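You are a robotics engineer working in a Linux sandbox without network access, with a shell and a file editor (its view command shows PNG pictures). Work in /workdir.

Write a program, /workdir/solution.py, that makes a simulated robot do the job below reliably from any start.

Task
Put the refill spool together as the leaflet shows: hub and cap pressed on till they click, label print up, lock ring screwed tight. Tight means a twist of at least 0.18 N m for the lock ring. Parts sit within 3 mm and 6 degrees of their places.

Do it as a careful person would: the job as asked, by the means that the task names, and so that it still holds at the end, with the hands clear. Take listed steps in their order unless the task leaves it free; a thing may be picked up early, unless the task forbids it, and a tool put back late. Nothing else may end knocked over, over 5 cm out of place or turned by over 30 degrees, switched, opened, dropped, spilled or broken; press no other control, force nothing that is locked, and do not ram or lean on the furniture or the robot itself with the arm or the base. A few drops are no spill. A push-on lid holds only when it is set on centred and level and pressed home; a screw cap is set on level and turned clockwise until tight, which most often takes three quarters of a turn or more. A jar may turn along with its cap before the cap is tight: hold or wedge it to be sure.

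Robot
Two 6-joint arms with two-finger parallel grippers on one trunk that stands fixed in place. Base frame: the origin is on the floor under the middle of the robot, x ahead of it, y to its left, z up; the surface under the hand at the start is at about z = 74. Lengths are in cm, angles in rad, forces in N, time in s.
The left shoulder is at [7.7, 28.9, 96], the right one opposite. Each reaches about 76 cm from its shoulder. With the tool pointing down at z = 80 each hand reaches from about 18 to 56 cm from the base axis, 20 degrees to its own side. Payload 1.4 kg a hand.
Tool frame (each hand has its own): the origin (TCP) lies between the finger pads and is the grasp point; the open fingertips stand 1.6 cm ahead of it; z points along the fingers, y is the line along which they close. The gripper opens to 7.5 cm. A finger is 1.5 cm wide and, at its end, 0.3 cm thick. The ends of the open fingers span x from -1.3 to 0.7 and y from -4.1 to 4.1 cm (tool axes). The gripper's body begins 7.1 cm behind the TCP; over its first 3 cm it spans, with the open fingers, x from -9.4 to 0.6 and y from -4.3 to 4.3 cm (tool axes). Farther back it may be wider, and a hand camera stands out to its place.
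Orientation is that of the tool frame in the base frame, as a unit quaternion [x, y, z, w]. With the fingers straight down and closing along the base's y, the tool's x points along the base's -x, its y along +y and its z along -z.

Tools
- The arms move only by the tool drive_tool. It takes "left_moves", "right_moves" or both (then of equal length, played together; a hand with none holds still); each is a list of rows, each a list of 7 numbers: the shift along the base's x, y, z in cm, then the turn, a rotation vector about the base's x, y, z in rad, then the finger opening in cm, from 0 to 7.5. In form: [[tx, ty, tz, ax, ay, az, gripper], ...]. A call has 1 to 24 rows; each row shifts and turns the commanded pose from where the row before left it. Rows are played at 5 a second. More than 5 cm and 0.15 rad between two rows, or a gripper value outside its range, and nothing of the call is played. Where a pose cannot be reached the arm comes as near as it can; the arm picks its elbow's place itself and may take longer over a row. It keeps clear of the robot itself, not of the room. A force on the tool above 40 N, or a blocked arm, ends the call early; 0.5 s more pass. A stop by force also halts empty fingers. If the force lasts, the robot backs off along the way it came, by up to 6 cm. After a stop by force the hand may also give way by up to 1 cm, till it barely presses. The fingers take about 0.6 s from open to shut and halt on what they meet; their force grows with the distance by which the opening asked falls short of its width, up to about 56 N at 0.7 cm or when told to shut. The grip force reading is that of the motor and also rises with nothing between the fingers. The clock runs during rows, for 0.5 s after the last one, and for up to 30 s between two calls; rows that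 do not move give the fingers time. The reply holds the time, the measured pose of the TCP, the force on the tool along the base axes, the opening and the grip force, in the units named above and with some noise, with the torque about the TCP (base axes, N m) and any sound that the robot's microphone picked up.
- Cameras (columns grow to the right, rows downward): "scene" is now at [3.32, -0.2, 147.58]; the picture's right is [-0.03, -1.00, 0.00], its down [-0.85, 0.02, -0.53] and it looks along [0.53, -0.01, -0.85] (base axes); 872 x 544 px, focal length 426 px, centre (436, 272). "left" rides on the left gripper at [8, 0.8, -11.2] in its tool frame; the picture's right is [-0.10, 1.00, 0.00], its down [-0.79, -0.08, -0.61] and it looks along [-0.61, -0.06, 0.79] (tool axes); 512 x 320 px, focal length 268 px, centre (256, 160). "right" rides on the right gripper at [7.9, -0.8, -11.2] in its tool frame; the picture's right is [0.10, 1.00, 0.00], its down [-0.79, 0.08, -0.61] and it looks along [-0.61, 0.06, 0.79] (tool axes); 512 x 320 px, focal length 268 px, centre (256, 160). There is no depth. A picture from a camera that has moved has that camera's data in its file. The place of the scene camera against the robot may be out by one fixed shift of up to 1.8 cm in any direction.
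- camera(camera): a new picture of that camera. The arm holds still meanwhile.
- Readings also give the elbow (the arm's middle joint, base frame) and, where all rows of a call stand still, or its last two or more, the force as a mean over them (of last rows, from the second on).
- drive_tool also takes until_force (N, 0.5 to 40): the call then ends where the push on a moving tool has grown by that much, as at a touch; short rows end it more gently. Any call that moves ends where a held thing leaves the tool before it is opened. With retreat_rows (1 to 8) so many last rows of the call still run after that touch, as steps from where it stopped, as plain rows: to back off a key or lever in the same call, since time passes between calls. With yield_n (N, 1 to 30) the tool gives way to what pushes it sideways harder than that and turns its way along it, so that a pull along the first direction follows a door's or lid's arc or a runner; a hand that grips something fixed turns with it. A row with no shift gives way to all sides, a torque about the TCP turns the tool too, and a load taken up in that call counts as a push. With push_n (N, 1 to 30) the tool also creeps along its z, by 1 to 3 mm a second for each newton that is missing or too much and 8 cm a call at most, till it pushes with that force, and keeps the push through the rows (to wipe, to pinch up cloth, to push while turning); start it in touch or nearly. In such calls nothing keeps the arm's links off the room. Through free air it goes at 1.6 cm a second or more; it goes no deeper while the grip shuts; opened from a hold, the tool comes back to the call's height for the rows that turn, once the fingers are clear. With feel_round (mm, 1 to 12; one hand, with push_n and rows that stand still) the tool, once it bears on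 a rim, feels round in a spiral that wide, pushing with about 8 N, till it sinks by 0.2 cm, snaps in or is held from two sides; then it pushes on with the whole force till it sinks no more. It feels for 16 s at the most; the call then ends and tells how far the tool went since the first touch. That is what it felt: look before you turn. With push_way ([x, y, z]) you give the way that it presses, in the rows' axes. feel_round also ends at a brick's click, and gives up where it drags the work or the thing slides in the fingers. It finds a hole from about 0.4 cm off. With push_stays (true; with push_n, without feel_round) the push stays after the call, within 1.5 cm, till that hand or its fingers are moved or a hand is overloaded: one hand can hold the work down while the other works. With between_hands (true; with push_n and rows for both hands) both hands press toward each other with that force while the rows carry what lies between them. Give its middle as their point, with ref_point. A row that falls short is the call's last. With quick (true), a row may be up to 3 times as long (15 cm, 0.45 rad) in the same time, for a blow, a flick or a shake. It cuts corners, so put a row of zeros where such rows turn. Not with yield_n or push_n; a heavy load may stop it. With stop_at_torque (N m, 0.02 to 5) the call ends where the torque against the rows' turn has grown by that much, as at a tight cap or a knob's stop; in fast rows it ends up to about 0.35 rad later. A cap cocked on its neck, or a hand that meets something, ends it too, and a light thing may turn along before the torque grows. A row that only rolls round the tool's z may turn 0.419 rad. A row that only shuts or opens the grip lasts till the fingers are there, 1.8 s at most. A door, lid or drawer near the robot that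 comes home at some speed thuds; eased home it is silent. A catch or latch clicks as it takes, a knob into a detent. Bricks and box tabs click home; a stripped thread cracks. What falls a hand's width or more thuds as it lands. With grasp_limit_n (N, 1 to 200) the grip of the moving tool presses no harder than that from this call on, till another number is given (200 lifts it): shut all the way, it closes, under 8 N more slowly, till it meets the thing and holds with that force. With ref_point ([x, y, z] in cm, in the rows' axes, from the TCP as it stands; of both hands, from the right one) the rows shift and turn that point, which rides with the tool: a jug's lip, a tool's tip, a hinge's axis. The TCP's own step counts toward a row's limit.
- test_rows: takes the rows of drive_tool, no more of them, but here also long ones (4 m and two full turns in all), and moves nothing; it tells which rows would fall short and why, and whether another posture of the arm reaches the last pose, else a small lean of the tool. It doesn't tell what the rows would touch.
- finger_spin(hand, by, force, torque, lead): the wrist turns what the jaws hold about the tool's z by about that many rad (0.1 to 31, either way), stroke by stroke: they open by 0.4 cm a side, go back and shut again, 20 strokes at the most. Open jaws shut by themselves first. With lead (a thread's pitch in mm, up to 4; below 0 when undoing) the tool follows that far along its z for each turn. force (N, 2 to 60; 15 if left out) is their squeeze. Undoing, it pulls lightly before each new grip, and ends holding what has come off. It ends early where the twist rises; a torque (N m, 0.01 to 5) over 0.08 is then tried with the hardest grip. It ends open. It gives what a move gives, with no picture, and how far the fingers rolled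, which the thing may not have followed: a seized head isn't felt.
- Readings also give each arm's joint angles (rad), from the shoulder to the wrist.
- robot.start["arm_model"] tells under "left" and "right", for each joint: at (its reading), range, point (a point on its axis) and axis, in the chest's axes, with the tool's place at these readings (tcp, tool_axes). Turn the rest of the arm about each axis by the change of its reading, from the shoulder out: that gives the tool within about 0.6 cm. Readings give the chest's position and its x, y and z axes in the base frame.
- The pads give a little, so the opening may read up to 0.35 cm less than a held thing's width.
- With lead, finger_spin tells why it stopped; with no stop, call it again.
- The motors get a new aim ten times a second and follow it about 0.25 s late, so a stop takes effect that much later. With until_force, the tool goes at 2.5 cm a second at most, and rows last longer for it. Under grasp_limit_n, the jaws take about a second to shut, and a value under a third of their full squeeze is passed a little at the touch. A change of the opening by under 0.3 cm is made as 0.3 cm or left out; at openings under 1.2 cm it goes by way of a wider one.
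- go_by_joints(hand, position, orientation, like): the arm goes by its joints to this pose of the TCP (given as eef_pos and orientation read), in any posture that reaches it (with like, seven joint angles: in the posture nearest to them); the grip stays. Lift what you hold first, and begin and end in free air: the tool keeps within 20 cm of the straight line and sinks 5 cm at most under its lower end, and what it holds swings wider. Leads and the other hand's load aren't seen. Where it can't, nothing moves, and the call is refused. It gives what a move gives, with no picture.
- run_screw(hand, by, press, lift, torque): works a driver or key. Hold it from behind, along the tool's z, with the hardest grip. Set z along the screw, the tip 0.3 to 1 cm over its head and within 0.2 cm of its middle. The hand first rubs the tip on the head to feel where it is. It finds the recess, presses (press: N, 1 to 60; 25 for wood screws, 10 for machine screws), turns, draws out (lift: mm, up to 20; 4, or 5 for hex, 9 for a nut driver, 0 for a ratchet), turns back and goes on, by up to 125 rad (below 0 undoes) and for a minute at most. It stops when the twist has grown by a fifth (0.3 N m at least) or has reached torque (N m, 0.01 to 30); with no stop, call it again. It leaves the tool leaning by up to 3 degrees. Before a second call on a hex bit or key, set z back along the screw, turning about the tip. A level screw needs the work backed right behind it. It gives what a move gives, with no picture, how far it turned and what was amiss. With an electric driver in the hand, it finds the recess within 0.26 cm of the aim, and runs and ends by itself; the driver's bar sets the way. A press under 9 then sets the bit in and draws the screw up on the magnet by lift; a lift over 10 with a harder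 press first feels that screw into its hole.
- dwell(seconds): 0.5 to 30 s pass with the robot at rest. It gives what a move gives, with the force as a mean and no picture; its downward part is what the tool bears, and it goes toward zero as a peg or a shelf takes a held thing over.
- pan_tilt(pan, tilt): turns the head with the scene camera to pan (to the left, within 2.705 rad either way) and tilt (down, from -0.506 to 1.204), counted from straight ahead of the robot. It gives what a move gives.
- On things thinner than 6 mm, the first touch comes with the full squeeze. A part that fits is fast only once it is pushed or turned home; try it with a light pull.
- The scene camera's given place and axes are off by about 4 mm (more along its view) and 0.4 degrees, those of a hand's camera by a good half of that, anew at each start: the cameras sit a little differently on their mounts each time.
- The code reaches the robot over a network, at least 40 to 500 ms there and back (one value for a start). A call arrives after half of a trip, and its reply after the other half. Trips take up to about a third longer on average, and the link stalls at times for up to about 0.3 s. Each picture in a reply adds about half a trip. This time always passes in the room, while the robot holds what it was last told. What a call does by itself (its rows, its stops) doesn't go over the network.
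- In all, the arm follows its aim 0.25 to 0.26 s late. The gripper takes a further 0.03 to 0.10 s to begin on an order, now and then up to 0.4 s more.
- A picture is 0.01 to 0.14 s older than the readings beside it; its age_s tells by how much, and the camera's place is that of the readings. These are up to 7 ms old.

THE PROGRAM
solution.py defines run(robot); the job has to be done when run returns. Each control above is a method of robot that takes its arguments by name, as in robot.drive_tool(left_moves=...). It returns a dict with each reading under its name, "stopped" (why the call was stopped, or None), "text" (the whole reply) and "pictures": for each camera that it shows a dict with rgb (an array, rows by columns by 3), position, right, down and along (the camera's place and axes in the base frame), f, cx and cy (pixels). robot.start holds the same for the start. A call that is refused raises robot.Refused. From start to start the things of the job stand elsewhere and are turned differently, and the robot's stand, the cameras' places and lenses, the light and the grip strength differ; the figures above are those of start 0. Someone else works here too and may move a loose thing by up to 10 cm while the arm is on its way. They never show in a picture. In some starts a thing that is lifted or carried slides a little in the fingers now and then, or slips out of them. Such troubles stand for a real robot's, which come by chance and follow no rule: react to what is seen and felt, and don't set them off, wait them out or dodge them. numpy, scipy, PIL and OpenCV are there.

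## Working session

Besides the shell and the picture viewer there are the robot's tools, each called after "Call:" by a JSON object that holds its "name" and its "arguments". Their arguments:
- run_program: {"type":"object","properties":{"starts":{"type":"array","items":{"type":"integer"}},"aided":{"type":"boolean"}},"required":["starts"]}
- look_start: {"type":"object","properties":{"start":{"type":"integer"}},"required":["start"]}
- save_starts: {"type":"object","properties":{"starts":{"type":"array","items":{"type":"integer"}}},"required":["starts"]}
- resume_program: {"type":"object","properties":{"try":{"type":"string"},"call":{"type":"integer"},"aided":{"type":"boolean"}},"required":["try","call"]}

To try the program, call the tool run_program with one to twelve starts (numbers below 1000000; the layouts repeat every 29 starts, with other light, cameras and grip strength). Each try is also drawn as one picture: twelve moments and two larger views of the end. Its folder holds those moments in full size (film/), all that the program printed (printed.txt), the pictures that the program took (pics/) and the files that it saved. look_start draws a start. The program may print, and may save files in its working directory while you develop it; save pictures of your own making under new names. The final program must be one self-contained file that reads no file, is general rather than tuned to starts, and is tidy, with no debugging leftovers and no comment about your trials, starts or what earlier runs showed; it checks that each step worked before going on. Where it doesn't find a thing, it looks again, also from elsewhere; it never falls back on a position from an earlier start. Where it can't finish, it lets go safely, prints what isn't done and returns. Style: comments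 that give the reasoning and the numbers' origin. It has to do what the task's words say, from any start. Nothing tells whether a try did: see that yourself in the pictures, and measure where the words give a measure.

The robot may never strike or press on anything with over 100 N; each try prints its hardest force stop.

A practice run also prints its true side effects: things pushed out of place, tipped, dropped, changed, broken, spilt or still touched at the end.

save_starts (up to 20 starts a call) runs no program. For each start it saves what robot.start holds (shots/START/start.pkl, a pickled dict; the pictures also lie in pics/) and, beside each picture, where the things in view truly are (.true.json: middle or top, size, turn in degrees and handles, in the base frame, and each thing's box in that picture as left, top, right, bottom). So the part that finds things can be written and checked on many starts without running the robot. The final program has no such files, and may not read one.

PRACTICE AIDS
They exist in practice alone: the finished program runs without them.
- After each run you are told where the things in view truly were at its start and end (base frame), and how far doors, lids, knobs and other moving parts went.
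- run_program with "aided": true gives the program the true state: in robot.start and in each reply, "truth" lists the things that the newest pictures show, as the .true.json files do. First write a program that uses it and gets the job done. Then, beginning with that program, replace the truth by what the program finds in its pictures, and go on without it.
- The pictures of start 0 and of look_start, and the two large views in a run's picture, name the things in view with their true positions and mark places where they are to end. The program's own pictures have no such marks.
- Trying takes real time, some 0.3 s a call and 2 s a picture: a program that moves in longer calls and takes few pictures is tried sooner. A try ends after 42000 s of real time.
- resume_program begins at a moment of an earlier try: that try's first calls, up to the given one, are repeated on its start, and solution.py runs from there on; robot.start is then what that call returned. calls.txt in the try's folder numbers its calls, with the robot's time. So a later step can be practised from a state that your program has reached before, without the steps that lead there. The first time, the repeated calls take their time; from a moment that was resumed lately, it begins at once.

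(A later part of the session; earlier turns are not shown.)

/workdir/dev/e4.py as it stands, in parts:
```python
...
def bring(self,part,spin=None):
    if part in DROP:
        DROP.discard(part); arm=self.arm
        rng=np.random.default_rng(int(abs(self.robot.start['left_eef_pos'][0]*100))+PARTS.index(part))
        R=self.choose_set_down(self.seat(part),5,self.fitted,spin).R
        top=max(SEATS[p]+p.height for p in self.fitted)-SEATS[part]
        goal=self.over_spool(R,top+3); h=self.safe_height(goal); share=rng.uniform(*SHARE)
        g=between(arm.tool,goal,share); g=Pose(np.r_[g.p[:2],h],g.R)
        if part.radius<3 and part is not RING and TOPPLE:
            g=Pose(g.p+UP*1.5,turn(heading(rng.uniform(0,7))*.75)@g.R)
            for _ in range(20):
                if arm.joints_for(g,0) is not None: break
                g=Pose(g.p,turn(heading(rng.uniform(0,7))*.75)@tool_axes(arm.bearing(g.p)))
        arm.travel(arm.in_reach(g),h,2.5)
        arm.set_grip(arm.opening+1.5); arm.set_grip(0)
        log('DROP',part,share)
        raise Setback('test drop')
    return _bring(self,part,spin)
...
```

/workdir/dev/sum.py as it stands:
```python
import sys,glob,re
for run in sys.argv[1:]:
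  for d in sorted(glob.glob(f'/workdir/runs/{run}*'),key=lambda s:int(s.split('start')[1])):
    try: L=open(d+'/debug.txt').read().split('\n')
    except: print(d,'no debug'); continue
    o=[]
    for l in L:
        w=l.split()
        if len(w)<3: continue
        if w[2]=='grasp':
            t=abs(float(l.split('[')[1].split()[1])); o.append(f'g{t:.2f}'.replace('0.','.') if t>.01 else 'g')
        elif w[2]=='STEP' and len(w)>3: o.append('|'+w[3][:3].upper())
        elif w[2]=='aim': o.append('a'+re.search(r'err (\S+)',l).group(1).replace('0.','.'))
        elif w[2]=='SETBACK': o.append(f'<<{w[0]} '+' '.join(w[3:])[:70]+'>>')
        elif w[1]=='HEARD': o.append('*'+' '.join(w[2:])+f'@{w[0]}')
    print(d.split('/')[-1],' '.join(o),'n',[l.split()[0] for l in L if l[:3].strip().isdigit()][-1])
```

```bash
cd /workdir; python3 dev/sum.py 038 | sed 's/the right arm was stopped: stopped in row//g; s/the left arm was stopped: stopped in row//g; s/test drop/D/g'
```

```text
038_start29 |LOW g |HUB g <<103 D>> g a.14 *snap@149 |REF g <<181 D>> <<188 the lower flange is not in sight>> <<191 the lower flange is not in sight>> <<194 the lower flange is not in sight>> <<197 the lower flange is not in sight>> <<200 the lower flange is not in sight>> <<203 the lower flange is not in sight>> <<206 the lower flange is not in sight>> n 206
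038_start31 |LOW g |HUB g <<92 D>> g a.04 *snap@134 |REF g <<174 D>> g a.15 |UPP g.42 <<265 D>> g a.08 |LAB g <<343 D>> g <<364 the fingers were stopped above the label ring>> g a.09 |LOC g <<444 D>> g.35 a.06 |DES g.28 *thud@727 <<728 D>> g.70 a.56 a.75 a1.01 a.60 a.28 <<847 the desiccant cartridge does not slide on>> g a.05 |CAP g.35 <<952 D>> g a.18 *snap@1015 n 1015
038_start32 |LOW g |HUB g <<92 D>> g a.07 *snap@146 |REF g <<179 D>> g.56 a.40 |UPP g <<271 D>> g.49 g a.26 |LAB g <<386 D>> g.28 a.19 |LOC g <<476 D>> g a.14 |DES g <<723 D>> g.35 a1.14 a3.01 a2.77 a4.96 a4.86 <<917 the desiccant cartridge does not slide on>> g a.19 |CAP g.42 <<1027 D>> g.35 a.17 *snap@1100 n 1100
038_start34 |LOW g.35 |HUB g <<98 D>> g.28 a.13 *snap@146 |REF g <<180 D>> g a.28 |UPP g <<264 D>> g.14 <<294 the fingers missed the upper flange>> <<324 the upper flange cannot be taken where it lies>> g.14 g a.19 |LAB g <<442 D>> g a.12 |LOC g <<514 D>> <<553 the lock ring cannot be taken where it lies>> g.35 a.22 *pop@649 *snap@653 *pop@666 *snap@669 |DES g <<871 D>> g.70 g a.04 |CAP g.28 <<1000 D>> g.63 g a.14 *snap@1099 n 1099
038_start35 |LOW g |HUB g <<96 D>> g.21 a.06 *snap@150 |REF g <<189 D>> g a.18 |UPP g <<282 D>> g.07 a.04 |LAB g <<357 D>> g a.14 |LOC g <<428 D>> g a.24 |DES g *thud@687 <<688 D>> <<705 the desiccant cartridge is not in sight>> <<716 the desiccant cartridge is not in sight>> g.21 g.42 g.49 g.70 <<873 there is no good hold on the desiccant cartridge>> g a.08 |CAP g <<964 D>> g a.16 *snap@1026 n 1026
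038_start36 |LOW g |HUB g <<86 D>> g.70 g.70 g a.12 *snap@203 |REF g <<234 D>> g a.18 |UPP g <<312 D>> g.28 g a.10 |LAB g <<421 D>> g.28 <<451 the fingers missed the label ring>> g.21 a.00 |LOC g <<535 D>> g.28 a.32 *pop@608 *snap@610 |DES g *thud@784 <<785 D>> g.70 g a.05 |CAP g <<912 D>> g.70 g a.25 *snap@1022 n 1022
038_start39 |LOW g |HUB g <<100 D>> g a.04 *snap@142 |REF g <<179 D>> g a.16 |UPP g <<261 D>> g a.16 |LAB g <<340 D>> g a.10 |LOC g <<411 D>> g.14 <<435 the fingers were stopped above the lock ring>> g.14 <<460 the fingers were stopped above the lock ring>> g.21 a.17 <<520 the lock ring has not come to sit on its place>> g a.08 <<569 the lock ring has not come to sit on its place>> g a.06 <<622 the lock ring has not come to sit on its place>> g a.31 a.27 a.15 a.18 a.27 <<747 the lock ring does not slide on>> g a.11 <<1083 the lock ring does not get tight>> n 1083
038_start42 |LOW g.28 |HUB g <<84 D>> g a.03 *snap@137 |REF g <<183 D>> g a.03 |UPP g <<276 D>> g a.07 |LAB g <<351 D>> g a.21 |LOC g <<433 D>> g a.15 <<755 the lock ring does not get tight>> <<1029 the lock ring does not get tight>> *pop@1090 *snap@1093 <<1310 the lock ring does not get tight>> <<1582 the lock ring does not get tight>> <<1860 the lock ring does not get tight>> <<2129 the lock ring does not get tight>> *pop@2324 *snap@2327 <<2396 the lock ring does not get tight>> n 2396
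038_start43 |LOW g |HUB g <<79  4 (left hand): the held thing>> g <<111 D>> g a.07 *snap@162 |REF g <<195 D>> g.42 a.30 |UPP g <<275 D>> g g a.04 |LAB g <<403 D>> g a.07 |LOC g <<475 D>> g.28 a.17 |DES g <<751 D>> g.70 a.56 a.96 a1.03 a.45 a.55 <<872 the desiccant cartridge does not slide on>> <<888 the upper flange is not in sight>> <<891 the upper flange is not in sight>> <<894 the upper flange is not in sight>> <<897 the upper flange is not in sight>> <<900 the upper flange is not in sight>> <<903 the upper flange is not in sight>> n 903
038_start48 |LOW g.28 |HUB g <<87 D>> g.70 g a.20 *snap@176 |REF g <<206  3 (left hand): the held thing>> g a.18 |UPP g <<295 D>> g g.14 a.22 |LAB g <<412 D>> g a.12 |LOC g <<493 D>> g.28 a.08 |DES g <<785 D>> g.21 g.70 g a.08 |CAP g.21 <<956 D>> g a.22 *snap@1029 n 1029
038_start50 |LOW g |HUB g <<89 D>> g a.23 *snap@138 |REF g <<174 D>> g a.12 |UPP g <<271 D>> g.07 <<322 the fingers missed the upper flange>> g.07 <<372 the fingers missed the upper flange>> g.35 <<415 the fingers missed the upper flange>> g.28 <<455 the fingers missed the upper flange>> g.28 <<492 the fingers missed the upper flange>> g.28 <<538 the fingers missed the upper flange>> g.28 <<585 the fingers missed the upper flange>> n 585
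038_start53 |LOW g |HUB g <<91 D>> g <<121  1 (left hand): the held thing>> <<145 the hub cannot be taken where it lies>> <<162 the place is out of reach>> <<192 the hub cannot be taken where it lies>> <<201 the place is out of reach>> <<227 the hub cannot be taken where it lies>> <<248 the place is out of reach>> n 248
```

```bash
cd /workdir; ls -l --time-style=+%H:%M runs/038_*/debug.txt | awk '{print $6,$7}' | tr '\n' ' '
awk '$1>=470 && $1<=760' runs/038_start42/debug.txt | grep -v "neck\|spot upper\|load" | cut -c1-170
```

```text
12:15 runs/038_start29/debug.txt 12:50 runs/038_start31/debug.txt 12:54 runs/038_start32/debug.txt 13:03 runs/038_start34/debug.txt 12:56 runs/038_start35/debug.txt 12:56 runs/038_start36/debug.txt 13:11 runs/038_start39/debug.txt 15:22 runs/038_start42/debug.txt 12:56 runs/038_start43/debug.txt 12:56 runs/038_start48/debug.txt 12:35 runs/038_start50/debug.txt 12:35 runs/038_start53/debug.txt 471 r state -0.01 p[33.06  1.69 81.5 ] F[-2.7 -2.8 -0.1] Tz 0.02 op 5.4 gf 10.5 
472 r state p[33.19  1.77 80.57] F[0.5 1.4 6.2] Tz 0.01 op 5.4 gf 10.6 
479 r inspect lock r true [34.9  1.6 78.8] t180 s0.88 [33.19  1.5  79.12] lean[ 0.71 -2.28] [-0.04  0.02 -0.39]
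486 l ring lock r true [34.9  1.6 78.8] t180 s0.95 [33.56  2.46 79.04] lean[0.48 1.15] [ 0.03  0.07 -0.04]
503 r state [ 0.05  0.08 -0.05] p[33.02 -5.7  75.42] F[-3.  -2.6  4.9] Tz 0.03 op 0.0 gf 10.0 
504 r state [ 0.23  0.45 -0.35] p[33.2  -5.33 75.12] F[-2.3 -3.8 12.9] Tz 0.03 op 0.0 gf 9.7 
517 l ring lock r true [35.   2.7 78.8] t180 s0.92 [33.86  3.59 79.24] lean[ 1.5  -0.26] [ 0.08  0.1  -0.1 ]
532 l state 0.64 p[33.79  3.4  81.65] F[-2.6  0.5  8.6] Tz 0.13 op 5.35 gf 49.3 
542 l ring lock r true [35.   2.8 78.8] t180 s0.91 [33.78  3.65 79.31] lean[ 1.47 -0.52] [-0.02  0.08 -0.06]
552 l state 0.64 p[33.73  3.59 81.66] F[-3.1  1.1  7.2] Tz 0.13 op 5.35 gf 50.2 
561 l ring lock r true [35.1  2.9 78.8] t180 s0.93 [33.85  3.73 79.28] lean[1.57 0.43] [ 0.07  0.07 -0.07]
571 l state 0.64 p[33.87  3.62 81.8 ] F[-2.4  1.7  6.7] Tz 0.1 op 5.35 gf 50.1 
582 l ring lock r true [35.2  3.  78.8] t180 s0.93 [33.93  3.76 79.3 ] lean[ 1.67 -0.07] [ 0.07  0.07 -0.07]
592 l state 0.64 p[33.8   3.73 81.78] F[-2.1  0.1  7.7] Tz 0.09 op 5.35 gf 50.6 
602 l ring lock r true [35.1  3.  78.8] t180 s0.92 [33.91  3.87 79.28] lean[1.42 0.07] [ 0.03  0.07 -0.09]
612 l state 0.64 p[33.95  3.75 81.65] F[ 0.4 -0.6  8. ] Tz 0.08 op 5.35 gf 48.8 
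623 l ring lock r true [35.2  3.1 78.8] t180 s0.92 [33.91  3.89 79.27] lean[1.22 0.79] [ 0.04  0.07 -0.1 ]
631 l state 0.64 p[33.76  3.83 81.51] F[-1.6  1.1  7.9] Tz 0.15 op 5.35 gf 49.3 
640 l ring lock r true [35.2  3.1 78.8] t180 s0.94 [33.96  3.97 79.29] lean[ 1.43 -0.01] [ 0.01  0.07 -0.08]
649 l state 0.64 p[33.95  3.88 81.52] F[-4.3  1.3  7.2] Tz 0.15 op 5.35 gf 49.5 
658 l ring lock r true [35.3  3.2 78.8] t180 s0.93 [33.99  3.97 79.29] lean[1.67 0.57] [ 0.07  0.05 -0.06]
668 l state 0.64 p[34.    3.89 81.94] F[-0.5 -0.1  8. ] Tz 0.08 op 5.32 gf 50.5 
678 l ring lock r true [35.2  3.2 78.8] t180 s0.93 [33.93  4.02 79.3 ] lean[ 1.54 -0.3 ] [ 0.01  0.06 -0.07]
686 l state 0.64 p[33.88  3.88 81.67] F[-3.   1.5  8. ] Tz 0.14 op 5.35 gf 50.0 
697 l ring lock r true [35.2  3.2 78.8] t180 s0.94 [33.98  4.07 79.33] lean[1.47 0.11] [-0.01  0.07 -0.06]
705 l state 0.64 p[33.99  3.94 81.92] F[-2.3  1.   7.1] Tz 0.14 op 5.32 gf 50.6 
714 l ring lock r true [35.2  3.3 78.8] t180 s0.93 [34.02  4.07 79.29] lean[ 1.52 -0.01] [ 0.    0.06 -0.07]
723 l state 0.64 p[33.95  3.95 81.66] F[-1.   0.3  7.8] Tz 0.1 op 5.32 gf 48.8 
732 l ring lock r true [35.3  3.3 78.8] t180 s0.91 [34.06  4.1  79.27] lean[1.32 0.63] [ 0.04  0.06 -0.08]
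742 l state 0.64 p[33.91  3.99 81.8 ] F[ 0.8 -0.3  7.2] Tz 0.12 op 5.32 gf 49.0 
755 l SETBACK the lock ring does not get tight
```

```bash
cd /workdir; ls; wc -l src/* dev/*
```

```text
__pycache__
dev
pics
runs
shots
solution.py
src
start0
    90 src/10_geom.py
   139 src/20_parts.py
   312 src/30_vision.py
   314 src/40_arm.py
   548 src/50_job.py
   434 src/60_steps.py
    24 dev/bias.py
     5 dev/build.py
     9 dev/calls.py
    33 dev/calsec.py
    63 dev/dbg.py
    54 dev/e1.py
     9 dev/e2.py
    15 dev/e3.py
    22 dev/e4.py
    20 dev/e5.py
    16 dev/e6.py
    18 dev/elbow.py
    21 dev/joints.py
    24 dev/kin0.py
    47 dev/lib.py
    11 dev/rel.py
    12 dev/sheet.py
     3 dev/show.py
     3 dev/sub.py
    16 dev/sum.py
   121 dev/vis0.py
  2383 total
```

```bash
cd /workdir; cat src/10_geom.py src/20_parts.py
```

```text
import re
from collections import namedtuple
from functools import partial
from itertools import product

import cv2
import numpy as np
from scipy.spatial.transform import Rotation

UP = np.array([0., 0., 1.])


def unit(v):
    v = np.asarray(v, float)
    return v / np.maximum(np.linalg.norm(v, axis=-1, keepdims=True), 1e-9)


def turn(rotvec):
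    return Rotation.from_rotvec(np.array(rotvec, float)).as_matrix()


def rotvec(R):
    return Rotation.from_matrix(R).as_rotvec()


def swing(a, b):
    """The smallest rotation that takes direction a to direction b."""
    a, b = unit(a), unit(b)
    axis = np.cross(a, b)
    return turn(unit(axis) * np.arctan2(np.linalg.norm(axis), a @ b))


def angle(a, b):
    return float(np.arccos(np.clip(unit(a) @ unit(b), -1, 1)))


def wrap(a, period=2 * np.pi):
    return (a + period / 2) % period - period / 2


def heading(a):
    return np.array([np.cos(a), np.sin(a), 0.])


class Pose:
    """A rigid placement; A @ B chains two of them, A(points) places points."""

    def __init__(self, p=(0, 0, 0), R=None):
        self.p = np.array(p, float)
        self.R = np.eye(3) if R is None else np.array(R, float)

    def __matmul__(self, other):
        return Pose(self(other.p), self.R @ other.R)

    def __call__(self, points):
        return np.asarray(points, float) @ self.R.T + self.p

    @property
    def inv(self):
        return Pose(-self.p @ self.R, self.R.T)

    @property
    def axis(self):
        return self.R[:, 2]

    @property
    def spin(self):
        return float(np.arctan2(self.R[1, 0], self.R[0, 0]))

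    def moved(self, shift):
        return Pose(self.p + shift, self.R)

    def raised(self, height):
        return self.moved(self.axis * height)

    def spun(self, a):
        return Pose(self.p, self.R @ turn(UP * a))


def between(a, b, share):
    return Pose(a.p + share * (b.p - a.p), turn(share * rotvec(b.R @ a.R.T)) @ a.R)


def polar(r, a, z):
    r, a, z = np.broadcast_arrays(r, a, z)
    return np.stack([r * np.cos(a), r * np.sin(a), z], -1).astype(float)


def dot(a, b):
    return (a * b).sum(-1)


# ---------------------------------------------------------------------------
# The parts. All are round: each is its half section, (radius, height) in cm,
# measured from close pictures of the hand cameras.
# ---------------------------------------------------------------------------

# A flange has six windows, one every 60 degrees: radius, half angle (rad).
WINDOW = np.array([(4.0, .27), (4.35, .384), (5.4, .384), (5.8, .302)])
SECTOR = np.pi / 3


def in_window(points):
    r = np.hypot(points[..., 0], points[..., 1])
    a = abs(wrap(np.arctan2(points[..., 1], points[..., 0]), SECTOR))
    return a < np.interp(r, *WINDOW.T, left=-1, right=-1)


class Part:
    """A solid of revolution; its frame is at the middle of its underside."""

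    def __init__(self, name, colour, section, creases=(), windows=False):
        self.name, self.colour = name, colour
        self.section = np.array(section, float)     # counter-clockwise
        self.creases = creases    # corners that also show by their shading
        self.windows = windows
        self.radius, self.height = self.section.max(0)
        self.faces = list(zip(self.section, np.roll(self.section, -1, 0)))
        self.normals = np.array([unit([b[1] - a[1], a[0] - b[0]])
                                 for a, b in self.faces])

    def extent(self, pose):
        """The heights of its lowest and its highest point."""
        sin, cos = np.hypot(*pose.axis[:2]), pose.axis[2]
        z = pose.p[2] + self.section @ [[-sin, sin], [cos, cos]]
        return z.min(), z.max()

    def hides(self, points, eye):
        """Which points have this solid between them and the eye."""
        d = eye - points
        first = .06 / np.linalg.norm(d, axis=1)
        hit = np.zeros(len(points), bool)
        for (r0, z0), (r1, z1) in self.faces:
            if z0 == z1:
                t = (z0 - points[:, 2]) / np.where(d[:, 2] == 0, 1e-9, d[:, 2])
                q = points + t[:, None] * d
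                r = np.hypot(q[:, 0], q[:, 1])
                on = (t > first) & (t < 1) & ((r - r0) * (r - r1) <= 0)
                hit |= on & ~in_window(q) if self.windows else on
            elif r0 or r1:
                slope = (r1 - r0) / (z1 - z0)
                r, dr = r0 + slope * (points[:, 2] - z0), slope * d[:, 2]
                a = dot(d[:, :2], d[:, :2]) - dr ** 2 + 1e-9
                b = dot(points[:, :2], d[:, :2]) - r * dr
                disc = b ** 2 - a * (dot(points[:, :2], points[:, :2]) - r ** 2)
                for sign in (-1, 1):
                    t = (sign * np.sqrt(abs(disc)) - b) / a
                    z = points[:, 2] + t * d[:, 2]
                    hit |= ((disc > 0) & (t > first) & (t < 1)
                            & ((z - z0) * (z - z1) <= 0))
        return hit

    def edges(self, eye, windows=True):
        """Points of the edges seen from the eye: place, tangent, outward."""
        found = []
        for k, (r, z) in enumerate(self.section):
            n0, n1 = self.normals[k - 1], self.normals[k]
            if r == 0 or n0[0] * n1[1] - n0[1] * n1[0] < -.01:
                continue
            a = np.linspace(0, 2 * np.pi, int(np.clip(20 * r, 56, 120)), endpoint=False)
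            at, n0, n1 = polar(r, a, z), polar(n0[0], a, n0[1]), polar(n1[0], a, n1[1])
            front0, front1 = dot(eye - at, n0) > 0, dot(eye - at, n1) > 0
            keep = (front0 != front1) | (front0 & (k in self.creases))
            found.append((at[keep], polar(1, a + np.pi / 2, 0)[keep], unit(n0 + n1)[keep]))
        far, bearing = np.hypot(eye[0], eye[1]), np.arctan2(eye[1], eye[0])
        for (r0, z0), (r1, z1) in self.faces:
            if r0 == r1 and z1 - z0 > .5 and far > 1.05 * r0:
                z = np.arange(z0 + .1, z1 - .05, .2)
                for a in bearing + np.array([-1, 1]) * np.arccos(r0 / far):
                    found.append((polar(r0, a, z), np.tile(UP, (len(z), 1)), polar(1, a, 0 * z)))
        if self.windows and windows:
            found += self.window_edges(eye)
        at, along, out = (np.concatenate(x) for x in zip(*found))
        seen = ~self.hides(at + .03 * out, eye)
        return at[seen], along[seen], out[seen]

    @staticmethod
    def window_edges(eye):
        """A wall that faces the eye ends at the plate's underside."""
        corners = np.r_[WINDOW * [1, -1], WINDOW[::-1]]
        found = []
        for a, b in zip(corners, np.roll(corners, -1, 0)):
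            n = int(np.linalg.norm(polar(*a, 0) - polar(*b, 0)) / .35)
            q = a + (np.arange(n)[:, None] + .5) / n * (b - a)
            q = np.concatenate([q + [0, k * SECTOR] for k in range(6)])
            at = polar(*q.T, 0)
            along = unit(polar(*(q + .01 * (b - a)).T, 0) - at)
            out = np.cross(UP, along)
            front = dot(eye - at, out) > 0
            at[:, 2] = np.where(front, 0, PLATE)
            found.append((at, along, unit(out + np.where(front, -1, 1)[:, None] * UP)))
        return found

    def surface(self, eye):
        """Points spread over the faces seen from the eye."""
        a = np.arange(10) * np.pi / 5
        found = []
        for (p0, p1), n in zip(self.faces, self.normals):
            count = int(np.ceil(np.linalg.norm(p1 - p0) / 1.5 - .17))
            for k in range(count):
                r, z = p0 + (p1 - p0) * (k + .5) / count
                if not (self.windows and WINDOW[0, 0] - .3 < r < WINDOW[-1, 0] + .3):
                    at, out = polar(r, a + k, z), polar(n[0], a + k, n[1])
                    found.append((at + .02 * out)[dot(unit(eye - at), out) > .15])
        at = np.concatenate(found)
        return at[~self.hides(at, eye)]


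PLATE = .4                  # thickness of a flange
LOWER = Part("lower flange", "dark", [
    (0, 0), (7, 0), (7, PLATE), (1.92, PLATE), (1.92, 1.02), (1.72, 1.2),
    (1.6, 1.2), (1.6, PLATE), (0, PLATE)], windows=True)
HUB = Part("hub", "grey", [
    (2.0, 0), (2.5, 0), (2.5, 3.42), (2.3, 3.6), (1.97, 3.6), (1.97, 5.48), (1.82, 5.6),
    (1.54, 5.6), (1.54, .85), (2.0, .85)], creases=(7,))
REFILL = Part("refill", "orange", [
    (2.58, 0), (6.0, 0), (6.2, .2), (6.2, 3.38), (6.0, 3.6), (2.89, 3.6), (2.58, 3.6)],
    creases=(5, 6))
UPPER = Part("upper flange", "dark", [
    (2.1, 0), (7, 0), (7, PLATE), (2.1, PLATE)], windows=True)
LABEL = Part("label ring", "white", [(2.09, 0), (4.2, 0), (4.2, .2), (2.09, .2)])
RING = Part("lock ring", "blue", [
    (2.2, 0), (2.75, 0), (2.75, 1.4), (2.07, 1.4), (2.07, .13)], creases=(2, 3))
CARTRIDGE = Part("desiccant cartridge", "yellow", [
    (0, 0), (1.31, 0), (1.46, .15), (1.46, 4.65), (1.31, 4.8), (0, 4.8)])
CAP = Part("cap", "red", [
    (0, 0), (1.36, 0), (1.53, .17), (1.53, .58), (1.88, .58), (1.88, 1.59), (1.69, 1.8), (0, 1.8)],
    creases=(1, 4, 5, 6))
PARTS = (LOWER, HUB, REFILL, UPPER, LABEL, RING, CARTRIDGE, CAP)   # the leaflet's order
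```

```bash
cd /workdir; cat src/30_vision.py
```

```text
# ---------------------------------------------------------------------------
# Seeing. Colour only says where to search, as glare and colour cast shift it;
# a place comes from laying the part's outline on the picture's edges.
# ---------------------------------------------------------------------------

def colour_mask(hsv, colour):
    hue, sat, val = np.moveaxis(hsv, -1, 0)

    def hues(low, high):
        return (hue - low) % 360 < high - low
    rules = {
        "red": lambda: hues(-20, 13) & (sat > .25),
        "orange": lambda: hues(3, 42) & ((sat > .58) | (val > 225) & (sat > .12)),
        "yellow": lambda: hues(40, 68) & ((sat > .55) | (val > 235) & (sat > .3)),
        "blue": lambda: hues(200, 245) & (sat > .35),
        "white": lambda: (sat < .22) & (val > 140),
        "grey": lambda: (sat < .22) | hues(190, 260) & (sat < .35) | (val < 25),
        "dark": lambda: ((sat < .24) | hues(190, 260) & (sat < .4) | (val < 25)) & (val < 150),
        "green": lambda: hues(85, 185) & (sat > .1),
        "wood": lambda: hues(20, 56) & (sat > .14) & (sat < .58) & (val > 50)}
    return rules[colour]().astype(np.float32)


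def sample(image, pixels):
    """Values of the image at pixels[..., 2]; zero outside it."""
    flat = np.clip(pixels, -1e4, 1e4).astype(np.float32).reshape(len(pixels), -1, 2)
    out = [cv2.remap(image, x[..., 0], x[..., 1], cv2.INTER_LINEAR)
           for x in np.split(flat, range(30000, len(flat), 30000))]
    return np.concatenate(out).reshape(pixels.shape[:-1] + image.shape[2:])


def camera_pose(picture):
    u, _, v = np.linalg.svd(np.c_[picture["right"], picture["down"], picture["along"]])
    return Pose(picture["position"], u @ v)


class View:
    """A picture, its camera, and what is known to stand in the way in it."""

    def __init__(self, picture, pose):
        self.pose, self.f = pose, picture["f"]
        self.centre = np.array([picture["cx"], picture["cy"]]) - .5
        self.rgb = picture["rgb"].astype(np.float32)
        self.hsv = cv2.cvtColor(cv2.GaussianBlur(self.rgb, (0, 0), .7), cv2.COLOR_RGB2HSV)
        self.free = np.ones(self.rgb.shape[:2], np.float32)
        self.free[:2] = self.free[-2:] = self.free[:, :2] = self.free[:, -2:] = 0
        self.masks = {}
        self.solids = []            # (part, pose) of things that may hide others
        self.riders = []            # (part, height over the thing that is sought)
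        self.built_in = []          # parts of which little may show
        # The way of the edge at each pixel, as a doubled angle so that light
        # to dark and dark to light count alike. Slopes under 3 levels a pixel
        # are grain.
        smooth = cv2.GaussianBlur(self.rgb, (0, 0), .8)
        gx, gy = (cv2.Sobel(smooth, -1, *d, scale=1 / 8) for d in ((1, 0), (0, 1)))
        xx, xy, yy = dot(gx, gx), dot(gx, gy), dot(gy, gy)
        self.grain = np.dstack([xx - yy, 2 * xy]) / (xx + yy + 9)[..., None]

    def project(self, points):
        c = (points - self.pose.p) @ self.pose.R
        return self.f * c[..., :2] / np.maximum(c[..., 2:], .1) + self.centre

    def mask_out(self, corners):
        """Leave the convex body with these corners out of account."""
        hull = cv2.convexHull(np.clip(self.project(corners), -3e3, 3e3).astype(np.int32))
        cv2.fillConvexPoly(self.free, hull, 0)
        cv2.polylines(self.free, [hull], True, 0, 3)

    def in_sight(self, points, part, place):
        seen = np.ones(len(points), bool)
        for other, pose in self.solids + [(p, place.raised(h)) for p, h in self.riders]:
            if other is not part:
                seen &= ~other.hides(pose.inv(points), pose.inv(self.pose.p))
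        return seen

    def normals(self, at, along):
        t = unit(self.project(at + .01 * along) - self.project(at))
        return np.c_[t[:, 1], -t[:, 0]]

    def outline(self, part, pose, windows=True):
        """Visible edge points (base frame) and their normals in the picture."""
        at, along, out = part.edges(pose.inv(self.pose.p), windows)
        seen = self.in_sight(pose(at + .08 * out), part, pose)
        return pose(at[seen]), self.normals(pose(at[seen]), along[seen] @ pose.R.T)

    def agreement(self, grain, points, normals):
        """Mean match of the picture's edges, for each row of points."""
        pixels = self.project(points)
        way = np.c_[normals[:, 0] ** 2 - normals[:, 1] ** 2, 2 * normals[:, 0] * normals[:, 1]]
        free = sample(self.free, pixels)
        return ((dot(sample(grain, pixels), way) * free).sum(1)
                / np.maximum(free.sum(1), .3 * len(normals) + 1))

    def share(self, mask, points):
        """The share of each row of points that has the mask's colour."""
        pixels = self.project(points)
        free = sample(self.free, pixels)
        return (sample(mask, pixels) * free).sum(1) / np.maximum(free.sum(1), 3)

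    def find_edges(self, pixels, normals, reach):
        """The best edge within reach (px) along each normal, and its weight."""
        s = np.arange(-reach - 1, reach + 1.01, .5)
        line = pixels[:, None] + s[:, None] * normals[:, None]
        across = np.c_[-normals[:, 1], normals[:, 0]][:, None]
        colours = sum(sample(self.rgb, line + k * across) for k in (-1, 0, 1)) / 3
        step = np.linalg.norm(colours[:, 3:] - colours[:, :-3], axis=-1)
        s = (s[3:] + s[:-3])[1:-1] / 2
        before, peak, after = step[:, :-2], step[:, 1:-1], step[:, 2:]
        merit = peak * (peak >= before) * (peak >= after) * np.exp(-.5 * (s / reach) ** 2)
        best = np.arange(len(pixels)), merit.argmax(1)
        bend = np.minimum(before - 2 * peak + after, -1e-6)[best]
        shift = s[best[1]] + np.clip(.25 * (before - after)[best] / bend, -.25, .25)
        weight = np.minimum(peak[best] / 25, 1) * (merit[best] > 3)
        return pixels + shift[:, None] * normals, weight * (sample(self.free, line).min(1) > .99)

    def fit(self, outline, guess, spread, reaches, start):
        """The pose that lays outline(pose) on the edges.

        spread is how far the guess may be off: three shifts (cm) along the
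        base's axes and three turns (rad) about its own."""
        prior, pose = np.diag(1 / np.square(spread)), start
        prior[3:, 3:] = guess.R @ prior[3:, 3:] @ guess.R.T
        for reach in reaches:
            at, normals = outline(pose)
            if len(at) < 8:
                break
            edge, weight = self.find_edges(self.project(at), normals, reach)
            own = pose.inv(at)
            for _ in range(4):
                at = pose(own)
                c = (at - self.pose.p) @ self.pose.R
                miss = dot(edge - self.project(at), normals)
                slope = np.c_[normals, -dot(normals, c[:, :2]) / c[:, 2]] * self.f / c[:, 2:]
                slope = slope @ self.pose.R.T
                J = np.c_[slope, np.cross(at - pose.p, slope)]
                # An edge is good to about 0.7 px; far misses are other edges.
                w = weight / (1 + (miss / max(.7, reach / 4)) ** 2) ** 2 / .7 ** 2
                info = J.T @ (J * w[:, None]) + prior
                back = np.r_[guess.p - pose.p, rotvec(guess.R @ pose.R.T)]
                d = np.linalg.solve(info, J.T @ (w * miss) + prior @ back)
                pose = Pose(pose.p + d[:3], turn(d[3:]) @ pose.R)
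        return pose

    def refine(self, part, guess, spread, reaches=(6, 4, 2.5, 2, 2), quick=False):
        """The best fit near a guess. Rims lie close together in a picture and
        a fit may lock on the wrong one, so it is begun from several places."""
        ray, best = unit(guess.p - self.pose.p), Sighting(guess, 0.)
        spread = [*spread[:5], spread[5] if part.windows else .002]     # no spin shows
        for deep, high in ((0, 0), (-1, 0), (1, 0), (0, -.5), (0, .5), (-1.5, .5), (1.5, -.5)):
            start = guess.moved((ray * deep + UP * high) * spread[2])
            pose = self.fit(lambda p: self.outline(part, p), guess, spread, reaches, start)
            best = better(best, Sighting(pose, self.score(part, pose)))
            if quick or best.score > .9:
                break
        return best

    def score(self, part, pose):
        """From 0 to 1: how well edges and colour bear out the part there."""
        at, normals = self.outline(part, pose)
        face = pose(part.surface(pose.inv(self.pose.p)))
        face = face[self.in_sight(face, part, pose)]
        if len(at) < 8 or len(face) < 2:
            return 0.
        colour = self.share(self.coloured(part.colour), face[None])[0]
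        # A short arc is found almost anywhere, so a loose part has to show more.
        shown = 1 if part in self.built_in else len(at) / len(part.edges(pose.inv(self.pose.p))[0])
        # The cap's rims lie so close that a leaning fit can take one for the next.
        # From within 40 cm they are a pixel or more apart and can be told.
        near = np.linalg.norm(pose.p - self.pose.p) < 40
        exact = self.exactness(at, normals) / .75 if part is CAP and near else 1
        return float(self.agreement(self.grain, at[None], normals)[0] * self.contained(part, pose)
                     * min(1, .35 + 1.3 * colour) * min(1, shown / .6) * min(1, exact))

    def exactness(self, at, normals):
        """The share of an outline that is within about 0.6 px of an edge."""
        pixels = self.project(at)
        edge, weight = self.find_edges(pixels, normals, 2)
        near = np.exp(-.5 * (dot(edge - pixels, normals) / .6) ** 2) * (weight > 0)
        return near.sum() / max(sample(self.free, pixels[None]).sum(), 1)

    def contained(self, part, pose):
        """Nothing else is red or yellow, so that colour just outside the outline
        tells of a false fit, such as one on the cartridge's grooves."""
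        if part.colour not in ("red", "yellow"):
            return 1.
        r, z = part.section.T[..., None]
        points = pose(polar(r, np.arange(24) * np.pi / 12, z).reshape(-1, 3))
        hull = cv2.convexHull(self.project(points).astype(np.float32))[:, 0]
        seam = (hull + 3 * unit(hull - hull.mean(0)))[None]
        spill = (sample(self.coloured(part.colour), seam) * sample(self.free, seam)).mean()
        return max(1 - 1.5 * spill, .3)

    def shows_print(self, pose):
        """Lettering darkens 3 to 13 % of the label's outer band, in narrow strokes."""
        band = polar(np.arange(3.1, 3.95, .1)[:, None], np.arange(240) * np.pi / 120, LABEL.height)
        shade = sample(self.rgb[..., 2], self.project(pose(band)))
        return (shade < .88 * cv2.morphologyEx(shade, cv2.MORPH_CLOSE, np.ones((1, 11)))).mean() > .01

    def coloured(self, colour):
        if colour not in self.masks:
            self.masks[colour] = colour_mask(self.hsv, colour)
        return self.masks[colour]

    def search(self, part, around, reach, spread, accept=lambda pose: True, quick=False):
        """The best sighting of the part within reach (x, y) of a pose."""
        step = .35
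        grid = np.stack(np.meshgrid(*(np.arange(-r, r + .01, step) for r in np.ones(2) * reach),
                                    0), -1).reshape(-1, 3)
        mask = self.coloured(part.colour)
        blur = .6 * step * self.f / np.linalg.norm(around.p - self.pose.p)
        grain = cv2.GaussianBlur(self.grain, (0, 0), max(blur, .8))
        merit = np.zeros(len(grid))
        # The outline changes little within a tile of 6 cm.
        tiles, tile_of = np.unique(np.round(grid / 6), axis=0, return_inverse=True)
        for k in range(len(tiles)):
            rows = np.flatnonzero(tile_of.ravel() == k)
            middle = grid[rows].mean(0)
            pose, shifts = around.moved(middle), (grid[rows] - middle)[:, None]
            face = pose(part.surface(pose.inv(self.pose.p)))
            face = face[self.in_sight(face, part, pose)]
            colour = self.share(mask, face + shifts) if len(face) else np.zeros(len(rows))
            likely = colour > .2
            if likely.any():
                at, normals = self.outline(part, pose, windows=False)
                if len(at) >= 8:
                    edges = self.agreement(grain, at + shifts[likely], normals)
                    merit[rows[likely]] = edges * np.minimum(1, colour[likely] / .7)
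        best = Sighting(around, 0.)
        for _ in range(2 if quick else 4):
            k = merit.argmax()
            if merit[k] <= 0 or best.score > .8:
                break
            merit[np.linalg.norm(grid - grid[k], axis=1) < .9] = 0
            pose = around.moved(grid[k])
            if part.windows:
                pose = max((pose.spun(a) for a in np.arange(0, SECTOR, .07)),
                           key=lambda p: self.window_match(part, p, grain))
            if accept(pose):
                best = better(best, self.refine(part, pose, spread, (9, 6, 4, 2.5, 2, 2), quick))
            else:
                merit[np.linalg.norm(grid - grid[k], axis=1) < part.radius] = 0
        return best

    def likeliest(self, part, poses, shifts):
        """Of these poses, each with each shift, the one nearest to the edges."""
        grain, options = cv2.GaussianBlur(self.grain, (0, 0), 2), [(-1, poses[0])]
        for pose in poses:
            at, normals = self.outline(part, pose)
            if len(at) >= 8:
                match = self.agreement(grain, at + shifts[:, None], normals)
                pose = pose.moved(shifts[match.argmax()])
                options.append((match.max() * self.contained(part, pose), pose))
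        return max(options, key=lambda option: option[0])[1]

    def window_match(self, part, pose, grain):
        """Windows are told by their colour and by their edges."""
        at, normals = self.outline(part, pose)
        mask = self.coloured(part.colour)
        a = np.arange(6) * SECTOR
        spokes, holes = self.share(mask, pose(polar(4.9, np.array([a + SECTOR / 2, a]), PLATE)))
        return self.agreement(grain, at[None], normals)[0] + .1 * (spokes - holes)


Sighting = namedtuple("Sighting", "pose score")


def better(old, new, by=0.):
    return new if new.score > old.score + by else old


# The fingers in the tool frame, from their outline in the hand cameras: height
# along z, thickness behind the pad, and the pad's rear edge along x.
FINGER_FRONT = .67
FINGER_Z = np.array([1.4, .8, 0., -1.5, -3., -4.5, -5.5])
FINGER_THICK = np.array([.19, .32, .44, .72, 1.35, 1.96, 2.35])
FINGER_REAR = np.array([-.5, -1.12, -1.76, -2.74, -3.72, -4.7, -5.4])
NIB = np.array([0, 0, 1.6])         # the middle between the fingers' ends


def finger_edges(opening, z):
    """For each finger: its outer front edge and its pad's rear edge."""
    thick, rear = (np.interp(-z, -FINGER_Z, v) for v in (FINGER_THICK, FINGER_REAR))
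    return [(np.c_[FINGER_FRONT + 0 * z, s * (opening / 2 + thick), z],
             np.c_[rear, s * opening / 2 + 0 * z, z]) for s in (-1, 1)]


def mask_gripper(view, tool, opening):
    for low, high in ((1.45, -1.5), (-1.5, -5.5), (-5.5, -7.5)):
        for front, rear in finger_edges(opening, np.array([low, high])):
            pad = np.c_[front[:, 0], rear[:, 1:]]
            view.mask_out(tool(np.r_[front, rear, pad]))
    view.mask_out(tool([(x, y, z) for x in (.7, -9) for y in (-6.2, 6.2) for z in (-5.8, -9)]))


def finger_outline(view, tool, opening):
    z = np.arange(1.2, -5, -.15)
    at, ahead = (tool(np.concatenate(sum(finger_edges(opening, z + d), ()))) for d in (0, .02))
    return at, view.normals(at, unit(ahead - at))


def find_fingers(view, tool, opening):
    """How far the fingers seem from their place (tool axes), and the match."""
    def match(pose, shifts, grain):
        at, normals = finger_outline(view, pose, opening)
        return view.agreement(grain, at + shifts[:, None], normals)
    grid = np.array(list(product(np.arange(-1.05, 1.06, .15), repeat=3)))
    rough = tool.moved(grid[match(tool, grid, cv2.GaussianBlur(view.grain, (0, 0), 1.5)).argmax()])
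    pose = view.fit(lambda p: finger_outline(view, p, opening), tool, [.4] * 3 + [.004] * 3,
                    (5, 3, 2, 2), rough)
    return tool.inv(pose.p), match(pose, np.zeros((1, 3)), view.grain)[0]
```

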